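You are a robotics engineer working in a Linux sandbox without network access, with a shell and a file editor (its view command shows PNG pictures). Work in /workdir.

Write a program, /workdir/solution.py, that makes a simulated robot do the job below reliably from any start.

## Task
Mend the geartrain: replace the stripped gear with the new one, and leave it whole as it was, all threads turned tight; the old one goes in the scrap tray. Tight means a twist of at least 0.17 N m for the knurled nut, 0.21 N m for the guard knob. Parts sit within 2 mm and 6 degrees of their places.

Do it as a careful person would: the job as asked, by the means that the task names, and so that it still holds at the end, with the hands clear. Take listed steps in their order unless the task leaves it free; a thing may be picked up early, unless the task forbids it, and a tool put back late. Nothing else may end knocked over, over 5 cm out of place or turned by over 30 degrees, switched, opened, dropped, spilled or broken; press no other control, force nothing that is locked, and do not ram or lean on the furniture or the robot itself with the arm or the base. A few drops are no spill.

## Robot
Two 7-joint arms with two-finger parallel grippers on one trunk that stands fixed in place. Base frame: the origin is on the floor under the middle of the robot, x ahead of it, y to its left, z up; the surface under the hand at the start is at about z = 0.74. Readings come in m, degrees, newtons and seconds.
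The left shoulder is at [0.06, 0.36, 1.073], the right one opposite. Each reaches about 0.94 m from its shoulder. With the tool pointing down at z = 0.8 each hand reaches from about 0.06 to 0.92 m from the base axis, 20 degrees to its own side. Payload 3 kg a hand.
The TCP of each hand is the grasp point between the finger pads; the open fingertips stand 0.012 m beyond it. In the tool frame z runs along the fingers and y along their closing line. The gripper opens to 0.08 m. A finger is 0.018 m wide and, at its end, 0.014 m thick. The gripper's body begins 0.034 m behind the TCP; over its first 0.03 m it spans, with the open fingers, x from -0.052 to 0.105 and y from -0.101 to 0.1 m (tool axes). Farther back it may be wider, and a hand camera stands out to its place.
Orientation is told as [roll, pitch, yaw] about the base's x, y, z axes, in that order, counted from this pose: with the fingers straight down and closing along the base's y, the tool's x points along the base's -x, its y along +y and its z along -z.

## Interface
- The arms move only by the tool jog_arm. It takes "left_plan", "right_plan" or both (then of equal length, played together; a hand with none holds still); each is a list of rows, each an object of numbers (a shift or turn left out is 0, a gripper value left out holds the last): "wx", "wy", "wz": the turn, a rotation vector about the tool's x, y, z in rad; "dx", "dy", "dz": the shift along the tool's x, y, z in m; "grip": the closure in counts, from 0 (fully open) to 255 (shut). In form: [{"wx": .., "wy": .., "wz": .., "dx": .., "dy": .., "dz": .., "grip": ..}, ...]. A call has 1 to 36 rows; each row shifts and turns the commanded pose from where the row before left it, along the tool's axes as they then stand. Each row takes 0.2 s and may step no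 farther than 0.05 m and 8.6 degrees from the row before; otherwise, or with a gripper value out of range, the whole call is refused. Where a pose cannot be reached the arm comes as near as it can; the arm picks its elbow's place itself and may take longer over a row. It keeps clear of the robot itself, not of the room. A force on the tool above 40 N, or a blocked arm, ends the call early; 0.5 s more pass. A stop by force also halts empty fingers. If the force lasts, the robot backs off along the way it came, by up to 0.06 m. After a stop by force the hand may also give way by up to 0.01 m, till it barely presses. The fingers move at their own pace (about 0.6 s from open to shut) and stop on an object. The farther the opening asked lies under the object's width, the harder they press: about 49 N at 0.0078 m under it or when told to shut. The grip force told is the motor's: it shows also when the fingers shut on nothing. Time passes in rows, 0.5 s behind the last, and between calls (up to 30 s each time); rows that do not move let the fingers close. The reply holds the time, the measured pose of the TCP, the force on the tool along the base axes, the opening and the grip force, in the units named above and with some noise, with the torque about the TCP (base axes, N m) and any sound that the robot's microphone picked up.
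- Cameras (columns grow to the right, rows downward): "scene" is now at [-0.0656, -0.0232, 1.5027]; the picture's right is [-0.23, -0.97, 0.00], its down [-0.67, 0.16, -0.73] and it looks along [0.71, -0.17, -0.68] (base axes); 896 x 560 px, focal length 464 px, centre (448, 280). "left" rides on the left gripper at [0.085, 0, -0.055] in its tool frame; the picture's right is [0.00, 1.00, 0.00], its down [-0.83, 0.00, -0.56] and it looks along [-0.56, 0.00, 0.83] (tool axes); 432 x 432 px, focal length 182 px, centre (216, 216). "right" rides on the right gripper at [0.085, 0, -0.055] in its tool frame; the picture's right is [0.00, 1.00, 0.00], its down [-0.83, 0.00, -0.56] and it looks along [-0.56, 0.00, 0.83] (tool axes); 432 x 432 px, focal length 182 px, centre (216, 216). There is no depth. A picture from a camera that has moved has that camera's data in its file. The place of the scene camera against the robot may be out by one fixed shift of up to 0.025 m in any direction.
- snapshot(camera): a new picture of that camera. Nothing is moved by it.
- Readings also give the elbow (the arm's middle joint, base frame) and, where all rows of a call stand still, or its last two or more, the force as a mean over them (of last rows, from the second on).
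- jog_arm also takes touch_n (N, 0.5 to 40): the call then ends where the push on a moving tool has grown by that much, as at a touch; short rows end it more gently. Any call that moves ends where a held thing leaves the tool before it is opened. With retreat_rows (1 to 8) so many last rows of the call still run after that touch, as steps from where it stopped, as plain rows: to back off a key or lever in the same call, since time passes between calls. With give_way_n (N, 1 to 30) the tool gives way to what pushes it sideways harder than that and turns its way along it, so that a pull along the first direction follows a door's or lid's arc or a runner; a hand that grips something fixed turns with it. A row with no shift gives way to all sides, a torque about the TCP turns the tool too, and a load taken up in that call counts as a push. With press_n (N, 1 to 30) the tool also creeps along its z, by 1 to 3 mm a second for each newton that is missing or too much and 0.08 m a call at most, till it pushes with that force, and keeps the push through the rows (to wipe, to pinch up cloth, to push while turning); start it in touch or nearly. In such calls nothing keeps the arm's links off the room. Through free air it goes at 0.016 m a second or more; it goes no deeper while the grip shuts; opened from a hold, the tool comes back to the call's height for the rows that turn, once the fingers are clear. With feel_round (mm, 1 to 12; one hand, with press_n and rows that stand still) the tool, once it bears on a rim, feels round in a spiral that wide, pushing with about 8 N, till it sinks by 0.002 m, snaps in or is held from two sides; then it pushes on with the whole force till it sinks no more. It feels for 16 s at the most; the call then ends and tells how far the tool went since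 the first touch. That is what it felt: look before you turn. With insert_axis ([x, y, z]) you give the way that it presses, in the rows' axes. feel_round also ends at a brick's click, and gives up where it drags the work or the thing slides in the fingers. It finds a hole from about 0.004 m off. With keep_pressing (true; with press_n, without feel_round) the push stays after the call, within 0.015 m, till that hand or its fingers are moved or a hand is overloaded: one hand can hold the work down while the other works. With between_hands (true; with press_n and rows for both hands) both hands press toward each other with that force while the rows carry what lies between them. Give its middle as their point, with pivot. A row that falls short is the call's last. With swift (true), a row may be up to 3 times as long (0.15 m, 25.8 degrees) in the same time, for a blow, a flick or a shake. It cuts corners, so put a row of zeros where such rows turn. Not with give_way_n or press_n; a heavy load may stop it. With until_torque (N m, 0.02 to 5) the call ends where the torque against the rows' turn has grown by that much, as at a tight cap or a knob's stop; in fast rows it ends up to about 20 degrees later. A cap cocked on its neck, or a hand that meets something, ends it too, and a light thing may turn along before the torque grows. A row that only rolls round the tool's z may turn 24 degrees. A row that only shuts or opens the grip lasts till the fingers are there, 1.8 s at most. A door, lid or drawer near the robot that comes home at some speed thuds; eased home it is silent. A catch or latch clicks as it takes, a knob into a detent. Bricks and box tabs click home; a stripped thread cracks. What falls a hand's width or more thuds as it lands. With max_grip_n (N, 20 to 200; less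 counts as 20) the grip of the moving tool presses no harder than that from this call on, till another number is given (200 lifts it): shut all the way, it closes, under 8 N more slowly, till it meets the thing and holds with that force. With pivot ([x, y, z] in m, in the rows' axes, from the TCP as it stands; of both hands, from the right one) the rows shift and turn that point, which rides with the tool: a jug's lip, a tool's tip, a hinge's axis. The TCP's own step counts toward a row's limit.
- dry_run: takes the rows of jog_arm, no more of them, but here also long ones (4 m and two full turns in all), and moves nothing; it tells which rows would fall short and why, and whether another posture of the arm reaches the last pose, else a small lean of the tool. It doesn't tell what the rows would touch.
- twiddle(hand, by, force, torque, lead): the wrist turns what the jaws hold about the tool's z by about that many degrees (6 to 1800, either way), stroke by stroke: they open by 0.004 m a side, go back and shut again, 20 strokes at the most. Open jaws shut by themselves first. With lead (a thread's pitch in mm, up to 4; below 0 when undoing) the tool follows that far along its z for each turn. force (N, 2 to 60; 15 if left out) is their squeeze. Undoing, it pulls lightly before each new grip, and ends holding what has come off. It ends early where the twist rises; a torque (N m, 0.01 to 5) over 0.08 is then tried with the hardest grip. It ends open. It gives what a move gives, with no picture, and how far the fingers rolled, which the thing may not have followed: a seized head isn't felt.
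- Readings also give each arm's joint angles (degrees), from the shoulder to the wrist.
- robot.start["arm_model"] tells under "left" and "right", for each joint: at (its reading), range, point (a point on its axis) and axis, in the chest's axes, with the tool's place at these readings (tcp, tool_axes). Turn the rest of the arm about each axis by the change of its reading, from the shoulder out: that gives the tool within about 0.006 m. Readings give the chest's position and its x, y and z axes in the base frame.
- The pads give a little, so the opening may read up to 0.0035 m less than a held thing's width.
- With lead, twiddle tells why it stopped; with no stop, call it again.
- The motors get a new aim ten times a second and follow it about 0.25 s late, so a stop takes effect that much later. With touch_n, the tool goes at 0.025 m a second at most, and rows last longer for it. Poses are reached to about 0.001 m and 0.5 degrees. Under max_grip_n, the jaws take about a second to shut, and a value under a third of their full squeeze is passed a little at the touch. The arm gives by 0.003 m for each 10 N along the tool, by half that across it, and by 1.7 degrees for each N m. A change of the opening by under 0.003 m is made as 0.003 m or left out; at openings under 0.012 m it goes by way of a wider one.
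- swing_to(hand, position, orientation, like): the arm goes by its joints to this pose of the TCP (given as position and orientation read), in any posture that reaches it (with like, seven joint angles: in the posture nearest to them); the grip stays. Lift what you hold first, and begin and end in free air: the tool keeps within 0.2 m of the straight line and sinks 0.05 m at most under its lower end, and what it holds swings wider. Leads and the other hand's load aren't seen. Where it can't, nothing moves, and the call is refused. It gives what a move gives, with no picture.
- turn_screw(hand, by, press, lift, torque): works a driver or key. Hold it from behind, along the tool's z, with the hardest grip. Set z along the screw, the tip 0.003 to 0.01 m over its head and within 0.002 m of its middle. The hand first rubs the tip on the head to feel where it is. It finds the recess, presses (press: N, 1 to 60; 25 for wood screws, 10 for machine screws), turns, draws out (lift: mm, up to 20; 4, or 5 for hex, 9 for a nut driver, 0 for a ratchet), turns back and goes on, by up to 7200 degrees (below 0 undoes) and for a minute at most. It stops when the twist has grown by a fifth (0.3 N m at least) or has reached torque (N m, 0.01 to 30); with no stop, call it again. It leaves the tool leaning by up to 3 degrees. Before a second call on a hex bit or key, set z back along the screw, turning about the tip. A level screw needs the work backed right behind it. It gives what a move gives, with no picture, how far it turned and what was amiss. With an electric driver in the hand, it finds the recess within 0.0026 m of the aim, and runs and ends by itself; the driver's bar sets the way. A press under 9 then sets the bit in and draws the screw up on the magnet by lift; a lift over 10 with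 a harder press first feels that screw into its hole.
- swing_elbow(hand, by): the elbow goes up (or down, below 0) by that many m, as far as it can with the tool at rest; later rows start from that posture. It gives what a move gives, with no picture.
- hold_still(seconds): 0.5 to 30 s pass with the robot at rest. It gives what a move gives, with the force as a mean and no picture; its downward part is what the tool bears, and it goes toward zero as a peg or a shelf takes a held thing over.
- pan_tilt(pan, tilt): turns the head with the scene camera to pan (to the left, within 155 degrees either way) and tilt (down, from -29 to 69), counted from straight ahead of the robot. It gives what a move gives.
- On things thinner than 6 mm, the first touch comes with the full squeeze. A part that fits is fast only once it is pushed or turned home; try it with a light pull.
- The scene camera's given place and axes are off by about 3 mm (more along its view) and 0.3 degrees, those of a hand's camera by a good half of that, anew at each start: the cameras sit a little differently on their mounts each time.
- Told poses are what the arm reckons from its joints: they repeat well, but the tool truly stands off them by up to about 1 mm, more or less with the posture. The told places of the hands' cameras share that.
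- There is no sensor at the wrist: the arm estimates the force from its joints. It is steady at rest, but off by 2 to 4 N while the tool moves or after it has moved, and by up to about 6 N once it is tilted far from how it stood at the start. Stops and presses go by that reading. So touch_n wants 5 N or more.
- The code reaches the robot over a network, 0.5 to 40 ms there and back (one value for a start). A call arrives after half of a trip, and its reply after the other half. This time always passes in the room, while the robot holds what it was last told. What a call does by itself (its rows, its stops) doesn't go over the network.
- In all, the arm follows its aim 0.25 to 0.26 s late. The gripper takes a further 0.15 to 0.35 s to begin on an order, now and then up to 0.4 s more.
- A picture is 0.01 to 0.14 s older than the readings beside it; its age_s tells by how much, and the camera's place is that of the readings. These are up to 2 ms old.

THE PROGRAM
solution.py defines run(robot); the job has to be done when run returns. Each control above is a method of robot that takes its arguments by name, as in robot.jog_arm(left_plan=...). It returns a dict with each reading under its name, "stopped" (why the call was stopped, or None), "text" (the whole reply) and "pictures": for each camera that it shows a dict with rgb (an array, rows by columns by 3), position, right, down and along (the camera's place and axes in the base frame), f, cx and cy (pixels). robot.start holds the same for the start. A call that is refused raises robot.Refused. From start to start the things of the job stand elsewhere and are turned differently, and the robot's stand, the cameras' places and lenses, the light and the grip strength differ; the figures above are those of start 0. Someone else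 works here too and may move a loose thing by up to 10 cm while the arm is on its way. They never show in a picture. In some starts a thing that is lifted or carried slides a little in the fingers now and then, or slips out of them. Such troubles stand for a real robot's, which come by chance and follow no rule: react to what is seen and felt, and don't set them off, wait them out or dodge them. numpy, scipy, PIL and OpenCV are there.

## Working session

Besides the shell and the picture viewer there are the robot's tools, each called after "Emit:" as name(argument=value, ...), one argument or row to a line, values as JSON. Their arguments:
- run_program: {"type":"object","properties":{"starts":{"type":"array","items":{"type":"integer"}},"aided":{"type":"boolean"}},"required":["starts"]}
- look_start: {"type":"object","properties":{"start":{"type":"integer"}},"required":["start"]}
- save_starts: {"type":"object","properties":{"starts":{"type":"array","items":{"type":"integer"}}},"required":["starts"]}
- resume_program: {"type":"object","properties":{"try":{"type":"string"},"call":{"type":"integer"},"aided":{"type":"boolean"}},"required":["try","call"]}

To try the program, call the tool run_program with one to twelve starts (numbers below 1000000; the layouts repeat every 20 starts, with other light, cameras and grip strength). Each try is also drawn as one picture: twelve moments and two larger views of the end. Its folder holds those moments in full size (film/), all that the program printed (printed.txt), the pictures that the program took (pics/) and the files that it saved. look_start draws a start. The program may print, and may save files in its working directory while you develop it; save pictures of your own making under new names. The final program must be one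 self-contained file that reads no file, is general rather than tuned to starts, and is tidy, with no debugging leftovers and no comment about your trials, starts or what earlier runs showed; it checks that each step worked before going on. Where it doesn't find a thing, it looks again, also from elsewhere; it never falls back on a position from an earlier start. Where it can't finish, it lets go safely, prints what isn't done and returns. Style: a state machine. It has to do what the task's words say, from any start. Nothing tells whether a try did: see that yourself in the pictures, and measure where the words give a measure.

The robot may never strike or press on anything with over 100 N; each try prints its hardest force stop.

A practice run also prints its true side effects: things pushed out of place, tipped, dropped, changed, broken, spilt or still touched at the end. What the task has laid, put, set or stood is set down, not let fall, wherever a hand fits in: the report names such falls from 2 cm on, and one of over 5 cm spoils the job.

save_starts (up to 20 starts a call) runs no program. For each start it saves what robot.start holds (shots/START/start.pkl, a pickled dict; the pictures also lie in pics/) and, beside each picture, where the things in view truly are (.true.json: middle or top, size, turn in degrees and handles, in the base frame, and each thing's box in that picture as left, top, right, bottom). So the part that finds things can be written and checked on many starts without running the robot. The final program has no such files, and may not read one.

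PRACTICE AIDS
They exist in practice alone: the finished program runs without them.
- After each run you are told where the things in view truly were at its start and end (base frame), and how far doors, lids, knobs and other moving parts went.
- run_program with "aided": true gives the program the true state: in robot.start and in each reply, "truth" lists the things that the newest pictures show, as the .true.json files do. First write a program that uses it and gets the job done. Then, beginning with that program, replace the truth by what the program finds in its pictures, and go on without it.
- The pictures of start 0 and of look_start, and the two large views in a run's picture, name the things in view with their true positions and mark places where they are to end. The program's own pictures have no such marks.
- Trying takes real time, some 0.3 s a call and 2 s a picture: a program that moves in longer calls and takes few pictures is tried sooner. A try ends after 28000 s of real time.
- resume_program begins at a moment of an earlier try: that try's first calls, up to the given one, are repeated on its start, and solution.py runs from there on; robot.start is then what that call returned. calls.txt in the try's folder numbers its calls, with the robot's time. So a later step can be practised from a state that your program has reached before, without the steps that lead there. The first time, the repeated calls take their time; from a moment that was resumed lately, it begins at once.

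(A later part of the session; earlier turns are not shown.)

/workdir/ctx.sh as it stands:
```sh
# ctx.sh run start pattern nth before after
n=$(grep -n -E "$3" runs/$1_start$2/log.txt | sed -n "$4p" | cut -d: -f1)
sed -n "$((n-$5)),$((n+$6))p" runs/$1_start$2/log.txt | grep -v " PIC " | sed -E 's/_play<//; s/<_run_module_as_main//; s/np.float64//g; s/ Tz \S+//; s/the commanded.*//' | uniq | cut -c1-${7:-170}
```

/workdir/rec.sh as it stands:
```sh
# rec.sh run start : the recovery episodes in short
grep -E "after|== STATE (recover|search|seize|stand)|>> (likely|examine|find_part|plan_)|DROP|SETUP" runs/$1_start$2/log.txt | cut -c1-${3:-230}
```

Emit:
run_program(
  starts=[200,212,213,214,215,216,217,219],
  aided=true,
)

```text
start 200: the program ran to its end; ended at 1800 s after 1042 calls; force stops 1, the hardest at 40 N; side effects: none; picture: runs/019_start200/film.png
truly, at the start (base frame, m): small gear middle [0.665, -0.176, 0.771], turned -90.0 degrees; thrust collar middle [0.665, -0.176, 0.786], turned -90.0 degrees; new gear middle [0.634, -0.514, 0.751], turned -119.0 degrees; thrust collar middle [0.665, -0.222, 0.786], turned -90.0 degrees; large gear middle [0.665, -0.276, 0.771], turned -90.0 degrees; thrust collar middle [0.665, -0.276, 0.786], turned -90.0 degrees; gear guard middle [0.665, -0.23, 0.828], turned -90.0 degrees; knurled nut middle [0.665, -0.176, 0.797], turned -90.0 degrees; knurled nut middle [0.665, -0.222, 0.797], turned -90.0 degrees; knurled nut middle [0.665, -0.276, 0.797], turned -90.0 degrees; guard knob middle [0.665, -0.134, 0.829], turned -90.0 degrees; guard knob middle [0.665, -0.326, 0.829], turned -90.0 degrees; stripped gear middle [0.665, -0.222, 0.771], turned -90.0 degrees; scrap tray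 top [0.67, 0.03, 0.744], turned -90.0 degrees; scrap tray middle [0.67, 0.03, 0.754], turned -90.0 degrees; gear leaflet middle [0.874, -0.005, 0.873], turned -95.0 degrees
truly, at the end (base frame, m): small gear middle [0.665, -0.176, 0.771], turned -90.0 degrees; thrust collar middle [0.665, -0.176, 0.786], turned -90.0 degrees; new gear middle [0.665, -0.222, 0.771], turned -21.0 degrees; thrust collar middle [0.665, -0.222, 0.786], turned -89.0 degrees; large gear middle [0.665, -0.276, 0.771], turned -90.0 degrees; thrust collar middle [0.665, -0.276, 0.786], turned -90.0 degrees; gear guard middle [0.565, -0.246, 0.754], turned -84.0 degrees; knurled nut middle [0.665, -0.176, 0.797], turned -90.0 degrees; knurled nut middle [0.665, -0.222, 0.797], turned -66.0 degrees; knurled nut middle [0.665, -0.276, 0.797], turned -90.0 degrees; guard knob middle [0.5, -0.069, 0.749], turned -49.0 degrees; guard knob middle [0.5, -0.39, 0.749], turned -80.0 degrees; stripped gear middle [0.668, 0.03, 0.755], turned -50.0 degrees; scrap tray top [0.67, 0.03, 0.744], turned -90.0 degrees; scrap tray middle [0.67, 0.03, 0.754], turned -90.0 degrees; gear leaflet middle [0.874, -0.005, 0.873], turned -95.0 degrees
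Park the right knob: it slipped out of the fingers.
Park the left knob: it slipped out of the fingers.
Search the left knob: the hand did not get where it was going.
Park the guard: it slipped out of the fingers.
Scrap the stripped gear: it slipped out of the fingers.
Fit the new gear: it slipped out of the fingers.
Fit the collar: it slipped out of the fingers.
Fit the guard: it slipped out of the fingers.
Stopped, because the guard lies where the fingers cannot get at it. Not done: fit the guard, fit the right knob, fit the left knob.

start 212: the program ran to its end; ended at 308 s after 177 calls; force stops 0; side effects: none; picture: runs/019_start212/film.png
truly, at the start (base frame, m): small gear middle [0.665, -0.076, 0.771], turned -90.0 degrees; thrust collar middle [0.665, -0.076, 0.786], turned -90.0 degrees; new gear middle [0.572, -0.426, 0.751], turned -3.0 degrees; thrust collar middle [0.665, -0.122, 0.786], turned -90.0 degrees; large gear middle [0.665, -0.176, 0.771], turned -90.0 degrees; thrust collar middle [0.665, -0.176, 0.786], turned -90.0 degrees; gear guard middle [0.665, -0.13, 0.828], turned -90.0 degrees; knurled nut middle [0.665, -0.076, 0.797], turned -90.0 degrees; knurled nut middle [0.665, -0.122, 0.797], turned -90.0 degrees; knurled nut middle [0.665, -0.176, 0.797], turned -90.0 degrees; guard knob middle [0.665, -0.034, 0.829], turned -90.0 degrees; guard knob middle [0.665, -0.226, 0.829], turned -90.0 degrees; stripped gear middle [0.665, -0.122, 0.771], turned -90.0 degrees; scrap tray top [0.67, 0.13, 0.744], turned -90.0 degrees; scrap tray middle [0.67, 0.13, 0.754], turned -90.0 degrees; gear leaflet middle [0.918, 0.166, 0.873], turned -86.0 degrees
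truly, at the end (base frame, m): small gear middle [0.665, -0.076, 0.771], turned -90.0 degrees; thrust collar middle [0.665, -0.076, 0.786], turned -90.0 degrees; new gear middle [0.572, -0.426, 0.751], turned -3.0 degrees; thrust collar middle [0.665, -0.122, 0.786], turned -90.0 degrees; large gear middle [0.665, -0.176, 0.771], turned -90.0 degrees; thrust collar middle [0.665, -0.176, 0.786], turned -90.0 degrees; gear guard middle [0.563, -0.137, 0.753], turned -65.0 degrees; knurled nut middle [0.665, -0.076, 0.797], turned -90.0 degrees; knurled nut middle [0.665, -0.122, 0.797], turned -90.0 degrees; knurled nut middle [0.665, -0.176, 0.797], turned -90.0 degrees; guard knob middle [0.5, 0.03, 0.749], turned 153.0 degrees; guard knob middle [0.5, -0.289, 0.749], turned 168.0 degrees; stripped gear middle [0.665, -0.122, 0.771], turned -90.0 degrees; scrap tray top [0.67, 0.13, 0.744], turned -90.0 degrees; scrap tray middle [0.67, 0.13, 0.754], turned -90.0 degrees; pump leaflet middle [0.916, -0.35, 0.873], turned 90.0 degrees
Park the guard: it slipped out of the fingers.
Stopped, because the guard lies where the fingers cannot get at it. Not done: park the guard, park the nut, park the collar, scrap the stripped gear, fit the new gear, fit the collar, fit the nut, fit the guard, fit the right knob, fit the left knob.

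start 213: the program ran to its end; ended at 1388 s after 736 calls; force stops 0; side effects: gear knob1 on the floor; picture: runs/019_start213/film.png
truly, at the start (base frame, m): small gear middle [0.715, 0.024, 0.771], turned -90.0 degrees; thrust collar middle [0.715, 0.024, 0.786], turned -90.0 degrees; new gear middle [0.752, -0.217, 0.751], turned 116.0 degrees; thrust collar middle [0.715, -0.022, 0.786], turned -90.0 degrees; large gear middle [0.715, -0.076, 0.771], turned -90.0 degrees; gear guard middle [0.715, -0.03, 0.828], turned -90.0 degrees; knurled nut middle [0.715, 0.024, 0.797], turned -90.0 degrees; knurled nut middle [0.715, -0.022, 0.797], turned -90.0 degrees; knurled nut middle [0.715, -0.076, 0.797], turned -90.0 degrees; guard knob middle [0.715, 0.066, 0.829], turned -90.0 degrees; guard knob middle [0.715, -0.126, 0.829], turned -90.0 degrees; stripped gear middle [0.715, -0.022, 0.771], turned -90.0 degrees; scrap tray top [0.71, 0.163, 0.744], turned 24.0 degrees; scrap tray middle [0.71, 0.163, 0.754], turned 24.0 degrees
truly, at the end (base frame, m): small gear middle [0.715, 0.024, 0.771], turned -90.0 degrees; new gear middle [0.752, -0.217, 0.751], turned 116.0 degrees; large gear middle [0.715, -0.076, 0.771], turned -90.0 degrees; gear guard middle [0.715, -0.03, 0.829], turned -90.0 degrees; knurled nut middle [0.715, 0.024, 0.797], turned -90.0 degrees; knurled nut middle [0.715, -0.022, 0.797], turned -90.0 degrees; knurled nut middle [0.715, -0.076, 0.797], turned -90.0 degrees; guard knob middle [0.341, 0.134, 0.009], turned 176.0 degrees; guard knob middle [0.551, -0.191, 0.749], turned 160.0 degrees; stripped gear middle [0.715, -0.022, 0.771], turned -90.0 degrees; scrap tray top [0.71, 0.163, 0.744],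 turned 24.0 degrees; scrap tray middle [0.71, 0.163, 0.754], turned 24.0 degrees; gear leaflet middle [0.941, 0.205, 0.873], turned -85.0 degrees
Park the left knob: it slipped out of the fingers.
Search the left knob: the hand did not get where it was going.
Search the left knob: the hand did not get where it was going.
Search the left knob: the hand did not get where it was going.
Search the left knob: the hand did not get where it was going.
Search the left knob: the hand did not get where it was going.
Search the left knob: the hand did not get where it was going.
Search the left knob: the hand did not get where it was going.
Search the left knob: the hand did not get where it was going.
Search the left knob: the hand did not get where it was going.
Search the left knob: the hand did not get where it was going.
Stopped, because the trouble does not end. Not done: park the left knob, park the guard, park the nut, park the collar, scrap the stripped gear, fit the new gear, fit the collar, fit the nut, fit the guard, fit the right knob, fit the left knob.

start 214: the program ran to its end; ended at 917 s after 503 calls; force stops 0; side effects: gear knob2 on the floor; picture: runs/019_start214/film.png
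truly, at the start (base frame, m): small gear middle [0.665, -0.176, 0.771], turned -90.0 degrees; thrust collar middle [0.665, -0.176, 0.786], turned -90.0 degrees; new gear middle [0.584, -0.361, 0.751], turned -77.0 degrees; large gear middle [0.665, -0.276, 0.771], turned -90.0 degrees; gear guard middle [0.665, -0.23, 0.828], turned -90.0 degrees; knurled nut middle [0.665, -0.176, 0.797], turned -90.0 degrees; knurled nut middle [0.665, -0.222, 0.797], turned -90.0 degrees; knurled nut middle [0.665, -0.276, 0.797], turned -90.0 degrees; guard knob middle [0.665, -0.134, 0.829], turned -90.0 degrees; guard knob middle [0.665, -0.326, 0.829], turned -90.0 degrees; stripped gear middle [0.665, -0.222, 0.771], turned -90.0 degrees; scrap tray top [0.67, 0.03, 0.744], turned -90.0 degrees; scrap tray middle [0.67, 0.03, 0.754], turned -90.0 degrees
truly, at the end (base frame, m): small gear middle [0.665, -0.176, 0.771], turned -90.0 degrees; new gear middle [0.584, -0.361, 0.751], turned -77.0 degrees; thrust collar middle [0.665, -0.222, 0.786], turned -90.0 degrees; large gear middle [0.665, -0.276, 0.771], turned -90.0 degrees; gear guard middle [0.665, -0.23, 0.828], turned -90.0 degrees; knurled nut middle [0.665, -0.176, 0.797], turned -90.0 degrees; knurled nut middle [0.665, -0.222, 0.797], turned -90.0 degrees; knurled nut middle [0.665, -0.276, 0.797], turned -90.0 degrees; guard knob middle [0.665, -0.134, 0.829], turned -90.0 degrees; guard knob middle [0.886, -0.344, 0.009], turned -103.0 degrees; stripped gear middle [0.665, -0.222, 0.771], turned -90.0 degrees; scrap tray top [0.67, 0.03, 0.744], turned -90.0 degrees; scrap tray middle [0.67, 0.03, 0.754], turned -90.0 degrees; gear leaflet middle [0.916, 0.03, 0.873], turned -86.0 degrees; fuse cover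 middle [0.62, 0.495, 0.776], turned -90.0 degrees
Park the right knob: it slipped out of the fingers.
Search the right knob: the hand did not get where it was going.
Search the right knob: the hand did not get where it was going.
Search the right knob: the hand did not get where it was going.
Search the right knob: the hand did not get where it was going.
Stopped, because the right knob is nowhere to be seen. Not done: park the right knob, park the left knob, park the guard, park the nut, park the collar, scrap the stripped gear, fit the new gear, fit the collar, fit the nut, fit the guard, fit the right knob, fit the left knob.

start 215: the program ran to its end; ended at 1770 s after 1078 calls; force stops 0; side effects: none; picture: runs/019_start215/film.png
truly, at the start (base frame, m): small gear middle [0.715, -0.076, 0.771], turned -90.0 degrees; thrust collar middle [0.715, -0.076, 0.786], turned -90.0 degrees; new gear middle [0.638, -0.291, 0.751], turned 141.0 degrees; thrust collar middle [0.715, -0.122, 0.786], turned -90.0 degrees; large gear middle [0.715, -0.176, 0.771], turned -90.0 degrees; thrust collar middle [0.715, -0.176, 0.786], turned -90.0 degrees; gear guard middle [0.715, -0.13, 0.828], turned -90.0 degrees; knurled nut middle [0.715, -0.076, 0.797], turned -90.0 degrees; knurled nut middle [0.715, -0.122, 0.797], turned -90.0 degrees; knurled nut middle [0.715, -0.176, 0.797], turned -90.0 degrees; guard knob middle [0.715, -0.034, 0.829], turned -90.0 degrees; guard knob middle [0.715, -0.226, 0.829], turned -90.0 degrees; stripped gear middle [0.715, -0.122, 0.771], turned -90.0 degrees; scrap tray top [0.731, 0.063, 0.744], turned -160.0 degrees; scrap tray middle [0.731, 0.063, 0.754], turned -160.0 degrees
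truly, at the end (base frame, m): small gear middle [0.715, -0.075, 0.771], turned -89.0 degrees; thrust collar middle [0.715, -0.076, 0.786], turned -90.0 degrees; new gear middle [0.715, -0.122, 0.771], turned -174.0 degrees; thrust collar middle [0.716, -0.122, 0.786], turned 79.0 degrees; large gear middle [0.715, -0.176, 0.771], turned -90.0 degrees; thrust collar middle [0.715, -0.176, 0.786], turned -90.0 degrees; gear guard middle [0.715, -0.131, 0.828], turned -90.0 degrees; knurled nut middle [0.715, -0.076, 0.797], turned -90.0 degrees; knurled nut middle [0.715, -0.122, 0.797], turned -61.0 degrees; knurled nut middle [0.715, -0.176, 0.797], turned -90.0 degrees; guard knob middle [0.715, -0.034, 0.829], turned -75.0 degrees; guard knob middle [0.715, -0.226, 0.829], turned -80.0 degrees; stripped gear middle [0.734, 0.057, 0.755], turned 33.0 degrees; scrap tray top [0.731, 0.063, 0.744], turned -160.0 degrees; scrap tray middle [0.731, 0.063, 0.754], turned -160.0 degrees
Park the guard: it slipped out of the fingers.
Park the nut: it slipped out of the fingers.
Stand the nut: the hand did not get where it was going.
Park the collar: it slipped out of the fingers.
Scrap the stripped gear: it slipped out of the fingers.
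Fit the new gear: it slipped out of the fingers.
Fit the collar: it slipped out of the fingers.
Fit the guard: it slipped out of the fingers.
The geartrain is mended and the stripped gear is in the scrap tray.

start 216: the program ran to its end; ended at 1154 s after 653 calls; force stops 0; side effects: none; picture: runs/019_start216/film.png
truly, at the start (base frame, m): small gear middle [0.715, -0.076, 0.771], turned -90.0 degrees; new gear middle [0.719, -0.36, 0.751], turned -103.0 degrees; large gear middle [0.715, -0.176, 0.771], turned -90.0 degrees; thrust collar middle [0.715, -0.176, 0.786], turned -90.0 degrees; gear guard middle [0.715, -0.13, 0.828], turned -90.0 degrees; knurled nut middle [0.715, -0.076, 0.797], turned -90.0 degrees; knurled nut middle [0.715, -0.122, 0.797], turned -90.0 degrees; knurled nut middle [0.715, -0.176, 0.797], turned -90.0 degrees; guard knob middle [0.715, -0.034, 0.829], turned -90.0 degrees; guard knob middle [0.715, -0.226, 0.829], turned -90.0 degrees; stripped gear middle [0.715, -0.122, 0.771], turned -90.0 degrees; scrap tray top [0.72, 0.13, 0.744], turned -90.0 degrees; scrap tray middle [0.72, 0.13, 0.754], turned -90.0 degrees
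truly, at the end (base frame, m): small gear middle [0.715, -0.076, 0.771], turned -90.0 degrees; new gear middle [0.582, -0.421, 0.768], turned 15.0 degrees; thrust collar middle [0.578, -0.34, 0.744], turned -159.0 degrees; large gear middle [0.715, -0.176, 0.771], turned -90.0 degrees; thrust collar middle [0.715, -0.176, 0.786], turned -90.0 degrees; gear guard middle [0.549, -0.131, 0.754], turned -90.0 degrees; knurled nut middle [0.715, -0.076, 0.797], turned -90.0 degrees; knurled nut middle [0.575, 0.08, 0.746], turned 170.0 degrees; knurled nut middle [0.715, -0.176, 0.797], turned -90.0 degrees; guard knob middle [0.551, 0.03, 0.749], turned 154.0 degrees; guard knob middle [0.55, -0.291, 0.749], turned 169.0 degrees; stripped gear middle [0.716, 0.127, 0.755], turned -134.0 degrees; scrap tray top [0.72, 0.13, 0.744], turned -90.0 degrees; pump leaflet middle [0.966, -0.35, 0.873], turned 90.0 degrees; finned cylinder middle [1.365, -0.32, 0.77], turned 90.0 degrees
Park the guard: it slipped out of the fingers.
Park the collar: it slipped out of the fingers.
Scrap the stripped gear: it slipped out of the fingers.
Fit the new gear: it slipped out of the fingers.
 recent call last):
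  File "solution.py", line 1848, in run
    try: j.run()
         ~~~~~^^
  File "solution.py", line 1107, in run
    state = getattr(self, state.name.lower())()
  File "solution.py", line 1838, in _w
    r = f(self)
  File "solution.py", line 1485, in seize
    self.false_places += [self.pose.centre] * (self.pose.score < SURE_SCORE)
                         ~~~~~~~~~~~~~~~~~~~^~~~~~~~~~~~~~~~~~~~~~~~~~~~~~~~
TypeError: can't multiply sequence by non-int of type 'numpy.bool'

start 217: the program ran to its end; ended at 650 s after 388 calls; force stops 0; side effects: none; picture: runs/019_start217/film.png
truly, at the start (base frame, m): small gear middle [0.715, -0.076, 0.771], turned -90.0 degrees; thrust collar middle [0.715, -0.076, 0.786], turned -90.0 degrees; new gear middle [0.757, -0.347, 0.751], turned -52.0 degrees; thrust collar middle [0.715, -0.122, 0.786], turned -90.0 degrees; large gear middle [0.715, -0.176, 0.771], turned -90.0 degrees; thrust collar middle [0.715, -0.176, 0.786], turned -90.0 degrees; gear guard middle [0.715, -0.13, 0.828], turned -90.0 degrees; knurled nut middle [0.715, -0.076, 0.797], turned -90.0 degrees; knurled nut middle [0.715, -0.122, 0.797], turned -90.0 degrees; knurled nut middle [0.715, -0.176, 0.797], turned -90.0 degrees; guard knob middle [0.715, -0.034, 0.829], turned -90.0 degrees; guard knob middle [0.715, -0.226, 0.829], turned -90.0 degrees; stripped gear middle [0.715, -0.122, 0.771], turned -90.0 degrees; scrap tray top [0.72, 0.13, 0.744], turned -90.0 degrees; gear leaflet middle [0.914, 0.191, 0.873], turned -88.0 degrees; scrap tray middle [0.72, 0.13, 0.754], turned -90.0 degrees
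truly, at the end (base frame, m): small gear middle [0.715, -0.076, 0.771], turned -90.0 degrees; new gear middle [0.757, -0.347, 0.751], turned -52.0 degrees; thrust collar middle [0.715, -0.122, 0.786], turned -90.0 degrees; large gear middle [0.715, -0.176, 0.771], turned -90.0 degrees; thrust collar middle [0.715, -0.176, 0.786], turned -90.0 degrees; gear guard middle [0.609, -0.337, 0.754], turned -94.0 degrees; knurled nut middle [0.715, -0.076, 0.797], turned -90.0 degrees; knurled nut middle [0.715, -0.122, 0.797], turned -90.0 degrees; knurled nut middle [0.715, -0.176, 0.797], turned -90.0 degrees; guard knob middle [0.55, 0.031, 0.749], turned 49.0 degrees; guard knob middle [0.55, -0.289, 0.749], turned 171.0 degrees; stripped gear middle [0.715, -0.122, 0.771], turned -90.0 degrees; scrap tray top [0.72, 0.13, 0.744], turned -90.0 degrees; pump leaflet middle [0.966, -0.35, 0.873], turned 90.0 degrees
Park the left knob: it slipped out of the fingers.
Park the guard: it slipped out of the fingers.
Park the guard: it slipped out of the fingers.
 recent call last):
  File "solution.py", line 1848, in run
    try: j.run()
         ~~~~~^^
  File "solution.py", line 1107, in run
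    state = getattr(self, state.name.lower())()
  File "solution.py", line 1838, in _w
    r = f(self)
  File "solution.py", line 1485, in seize
    self.false_places += [self.pose.centre] * (self.pose.score < SURE_SCORE)
                         ~~~~~~~~~~~~~~~~~~~^~~~~~~~~~~~~~~~~~~~~~~~~~~~~~~~
TypeError: can't multiply sequence by non-int of type 'numpy.bool'

start 219: the program ran to its end; ended at 2659 s after 1553 calls; force stops 0; side effects: none; picture: runs/019_start219/film.png
truly, at the start (base frame, m): small gear middle [0.715, -0.076, 0.771], turned -90.0 degrees; thrust collar middle [0.715, -0.076, 0.786], turned -90.0 degrees; new gear middle [0.66, -0.336, 0.751], turned 41.0 degrees; thrust collar middle [0.715, -0.122, 0.786], turned -90.0 degrees; large gear middle [0.715, -0.176, 0.771], turned -90.0 degrees; thrust collar middle [0.715, -0.176, 0.786], turned -90.0 degrees; gear guard middle [0.715, -0.13, 0.828], turned -90.0 degrees; knurled nut middle [0.715, -0.076, 0.797], turned -90.0 degrees; knurled nut middle [0.715, -0.122, 0.797], turned -90.0 degrees; knurled nut middle [0.715, -0.176, 0.797], turned -90.0 degrees; guard knob middle [0.715, -0.034, 0.829], turned -90.0 degrees; guard knob middle [0.715, -0.226, 0.829], turned -90.0 degrees; stripped gear middle [0.715, -0.122, 0.771], turned -90.0 degrees; scrap tray top [0.72, 0.13, 0.744], turned -90.0 degrees; scrap tray middle [0.72, 0.13, 0.754], turned -90.0 degrees
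truly, at the end (base frame, m): small gear middle [0.715, -0.076, 0.771], turned -90.0 degrees; thrust collar middle [0.715, -0.076, 0.786], turned -90.0 degrees; new gear middle [0.715, -0.122, 0.771], turned 48.0 degrees; thrust collar middle [0.715, -0.122, 0.786], turned 44.0 degrees; large gear middle [0.715, -0.176, 0.771], turned -90.0 degrees; thrust collar middle [0.715, -0.176, 0.786], turned -90.0 degrees; gear guard middle [0.716, -0.13, 0.828], turned -90.0 degrees; knurled nut middle [0.715, -0.076, 0.797], turned -90.0 degrees; knurled nut middle [0.715, -0.122, 0.797], turned -63.0 degrees; knurled nut middle [0.715, -0.176, 0.797], turned -90.0 degrees; guard knob middle [0.715, -0.034, 0.829], turned 118.0 degrees; guard knob middle [0.715, -0.226, 0.829], turned -172.0 degrees; stripped gear middle [0.717, 0.127, 0.755], turned -135.0 degrees; scrap tray top [0.72, 0.13, 0.744], turned -90.0 degrees; scrap tray middle [0.72, 0.13, 0.754], turned -90.0 degrees
Park the left knob: it slipped out of the fingers.
Park the guard: it slipped out of the fingers.
Fit the new gear: it slipped out of the fingers.
Seize the new gear: the fingers do not get round it.
Seize the new gear: the hand did not get where it was going.
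Seize the new gear: the fingers do not get round it.
Fit the collar: it slipped out of the fingers.
Fit the nut: it slid in the fingers.
Park the nut: it slipped out of the fingers.
Fit the guard: it slipped out of the fingers.
Fit the right knob: it slipped out of the fingers.
The geartrain is mended and the stripped gear is in the scrap tray.
```

```bash
cd /workdir; grep -h "passed its limit" runs/019_*/log.txt | cut -c1-200; grep -h "table 0" runs/019_*/log.txt | cut -c1-70; for s in 200 213 214 215 219; do grep -B1 "> after" runs/019_start$s/log.txt | grep -v -E "after|--|shut|grip_row|left the tool" | sed -E 's/_play<//; s/ Tz \S+//; s/F \[[^]]*\]//' | grep -E "travel|seize|stand" | grep -v "w 0.0 " | cut -c1-250 | head -6 | sed "s/^/$s: /"; done
```

```text
200 _play<travel<look_over t 344.7 p [0.687, -0.0753, 0.8551] o [-1.6, 0.6, 164.4] F [0.1, -1.0, 0.5] Tz -0.04 w 0.0798 g 0.1  stopped in row 5: passed its limit at 40 N (the readings are from after t
   table 0.7393500000000001 mount [-0.0031 -0.0037  0.0023 -0.0013  0.
   table 0.73975 mount [-0.0014  0.0002 -0.0012 -0.0005  0.0001 -0.000
   table 0.7409 mount [-0.0016 -0.0005 -0.0016 -0.0005  0.0015  0.0015
   table 0.74 mount [ 0.0008 -0.0009  0.0035  0.0002 -0.0006 -0.0004] 
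   table 0.7406 mount [-0.0011 -0.0013 -0.0053 -0.0005 -0.0003 -0.0005
   table 0.73985 mount [ 0.0009 -0.0003  0.0033  0.0002 -0.0005 -0.000
   table 0.73915 mount [-0.0002 -0.0008  0.0054 -0.0002 -0.0012 -0.001
   table 0.73955 mount [ 0.0007 -0.0012  0.0066  0.0002 -0.0001  0.000
213: 209 travel<look_over t 389.7 p [0.7291, 0.2475, 1.0344] o [-23.6, 25.7, 176.9]  w 0.0796 g 0.1   
213: 281 travel<look_over t 528.2 p [0.7295, 0.2445, 1.0301] o [-23.1, 24.8, 176.5]  w 0.0796 g 0.1   
213: 374 travel<look_over t 696.0 p [0.7253, 0.2518, 1.0337] o [-30.2, 17.6, 159.8]  w 0.0796 g 0.1   
213: 377 travel<look_over t 701.9 p [0.6806, 0.0619, 0.9444] o [0.1, -0.2, 174.1]  w 0.0796 g 0.1   
213: 449 travel<look_over t 839.8 p [0.73, 0.2467, 1.0299] o [-23.8, 25.2, 176.2]  w 0.0796 g 0.1   
213: 542 travel<look_over t 1018.8 p [0.7242, 0.2534, 1.034] o [-30.1, 17.6, 160.0]  w 0.0796 g 0.0   
214: 138 travel<look_over t 245.1 p [0.8301, -0.1939, 0.8336] o [-1.1, 0.3, 152.4]  w 0.0795 g 0.1   
214: 234 travel<look_over t 426.2 p [0.8469, -0.1854, 0.8413] o [-4.4, 3.7, 152.5]  w 0.0792 g 0.0   
214: 237 travel<look_over t 433.4 p [0.63, -0.3354, 0.9447] o [2.1, -0.2, 142.3]  w 0.0799 g 0.0   
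214: 333 travel<look_over t 607.0 p [0.8476, -0.1749, 0.835] o [-4.5, 4.5, 153.2]  w 0.0795 g 0.1   
215: 325 travel<stand t 556.6 p [0.6348, 0.0666, 0.7983] o [-0.2, 33.7, 85.1]  w 0.0216 g 43.9   
219: 601 shift<seize t 1046.7 p [0.8722, -0.0834, 0.7679] o [0.1, 20.3, -174.6]  w 0.066 g 0.1 {'touch_n': 9}  
219: 711 move<seize t 1246.3 p [0.9086, -0.1166, 0.8009] o [-1.8, -28.3, 20.1]  w 0.042 g 0.0 {'touch_n': 12}  
219: 822 shift<seize t 1454.7 p [0.9057, -0.1181, 0.7929] o [-1.8, -27.5, 20.2]  w 0.042 g 0.2 {'touch_n': 9}  
```

```bash
cd /workdir && sh ctx.sh 019 200 "passed its limit" 1 12 3 200; echo; sh ctx.sh 019 214 "^138 " 1 8 3 200; echo;  sh ctx.sh 019 215 "^325 " 1 8 3 200; echo; sh rec.sh 019 219 150 | grep -A32 "DROP new gear" | grep -E "DROP|find_part|plan_|after"; grep -h "TRUE new gear" runs/019_start219/log.txt | uniq | head
```

```text
     TRUE guard knob [0.665, -0.134, 0.837] -49.0 0
191 travel<look_over t 329.4 p [0.6517, -0.0543, 0.8408] o [-0.2, -0.1, 20.6] F [0.7, -0.3, 0.0] w 0.0798 g 0.0   
     TRUE guard knob [0.665, -0.134, 0.837] -49.0 0
194 travel<look_over t 333.4 p [0.6719, -0.067, 0.8225] o [0.1, 0.0, 93.9] F [0.8, -0.2, 0.7] w 0.0798 g 0.1   
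     TRUE guard knob [0.665, -0.134, 0.837] -49.0 0
197 travel<look_over t 337.3 p [0.6901, -0.0514, 0.8406] o [0.2, -0.1, 166.3] F [1.0, 0.7, 0.1] w 0.0798 g 0.1   
     TRUE guard knob [0.665, -0.134, 0.837] -49.0 0
   >> examine [] cpu 5.0
200 travel<look_over t 344.7 p [0.687, -0.0753, 0.8551] o [-1.6, 0.6, 164.4] F [0.1, -1.0, 0.5] w 0.0798 g 0.1  stopped in row 5: passed its limit at 40 N (the readings are from after the 
   > after State.RECOVER
== STATE recover left knob
201 shift<recover t 346.6 p [0.6868, -0.0732, 0.8791] o [0.1, -0.4, 164.2] F [0.8, -0.3, -1.6] w 0.0747 g 0.1   

     TRUE guard knob [0.665, -0.134, 0.829] -90.0 0
132 travel<look_over t 227.8 p [0.6611, -0.2494, 0.8972] o [-0.1, 0.2, 78.9] F [1.0, -0.6, 0.5] w 0.0799 g 0.0   
     TRUE guard knob [0.665, -0.134, 0.829] -90.0 0
135 travel<look_over t 231.7 p [0.6824, -0.2393, 0.8975] o [0.1, 0.0, 150.8] F [0.6, 0.0, -0.6] w 0.0799 g 0.1   
     TRUE guard knob [0.665, -0.134, 0.829] -90.0 0
   >> examine ['c [0.651, -0.189, 0.7584] axis [-0.99, -0.09, -0.1] tilt 96 score 0.29'] cpu 9.3
138 travel<look_over t 245.1 p [0.8301, -0.1939, 0.8336] o [-1.1, 0.3, 152.4] F [-2.8, -1.1, 10.8] w 0.0795 g 0.1   
   > after State.RECOVER
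== STATE recover right knob
139 shift<recover t 247.1 p [0.8284, -0.1929, 0.852] o [1.1, -0.4, 152.4] F [-0.4, 0.4, -0.8] w 0.0799 g 0.1   

319 open<seize t 542.9 p [0.5841, -0.0959, 0.822] o [-0.1, 0.0, -53.2] F [1.8, 0.3, 0.1] w 0.0367 g 0.1   
320 travel<seize t 545.8 p [0.5848, -0.1154, 0.8041] o [0.2, -9.9, 15.0] F [0.0, -0.7, -0.3] w 0.0367 g 0.1   
321 move<seize t 547.1 p [0.5854, -0.1159, 0.7865] o [0.2, -9.9, 14.9] F [1.6, 0.9, -0.4] w 0.0367 g 0.1 {'touch_n': 12}  
322 shift<seize t 549.4 p [0.5889, -0.1148, 0.762] o [0.2, -9.8, 14.9] F [0.1, 0.2, -0.2] w 0.0367 g 0.1 {'touch_n': 9}  
323 shut<seize t 550.5 p [0.5889, -0.1148, 0.7619] o [0.2, -9.8, 14.9] F [0.2, 0.2, -0.2] w 0.0216 g 44.1   
324 shift<seize t 552.4 p [0.589, -0.115, 0.786] o [0.2, -9.8, 14.9] F [1.4, -1.2, -2.1] w 0.0216 g 44.2 {'touch_n': 15}  
== STATE stand nut
   >> plan_release p [0.5719, 0.1161, 0.767] o [0.0, 55.0, 120.0] cpu 0.1
325 travel<stand t 556.6 p [0.6348, 0.0666, 0.7983] o [-0.2, 33.7, 85.1] F [0.4, -0.9, 0.3] w 0.0216 g 43.9   
   > after State.RECOVER
== STATE recover nut
326 shift<recover t 558.5 p [0.6351, 0.0665, 0.8242] o [-0.1, 33.7, 85.1] F [1.0, -0.1, 1.8] w 0.0216 g 44.1   

DROP new gear local [7.0, 30.0] z 97
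   > after State.RECOVER
   >> find_part c [0.88, -0.0834, 0.7634] axis [0.82, 0.05, 0.57] tilt 55 score 0.51 cpu 75.9
   >> plan_grip p [0.8751, -0.0837, 0.7599] o [0.0, 20.0, -175.0] w 0.0522 cpu 0.6
   > after State.RECOVER
     TRUE new gear [0.66, -0.336, 0.751] 41.0 0
     TRUE new gear [0.694, -0.125, 0.786] 92.0 67
     TRUE new gear [0.577, -0.429, 0.751] 4.0 0
     TRUE new gear [0.716, -0.122, 0.82] 48.0 0
```

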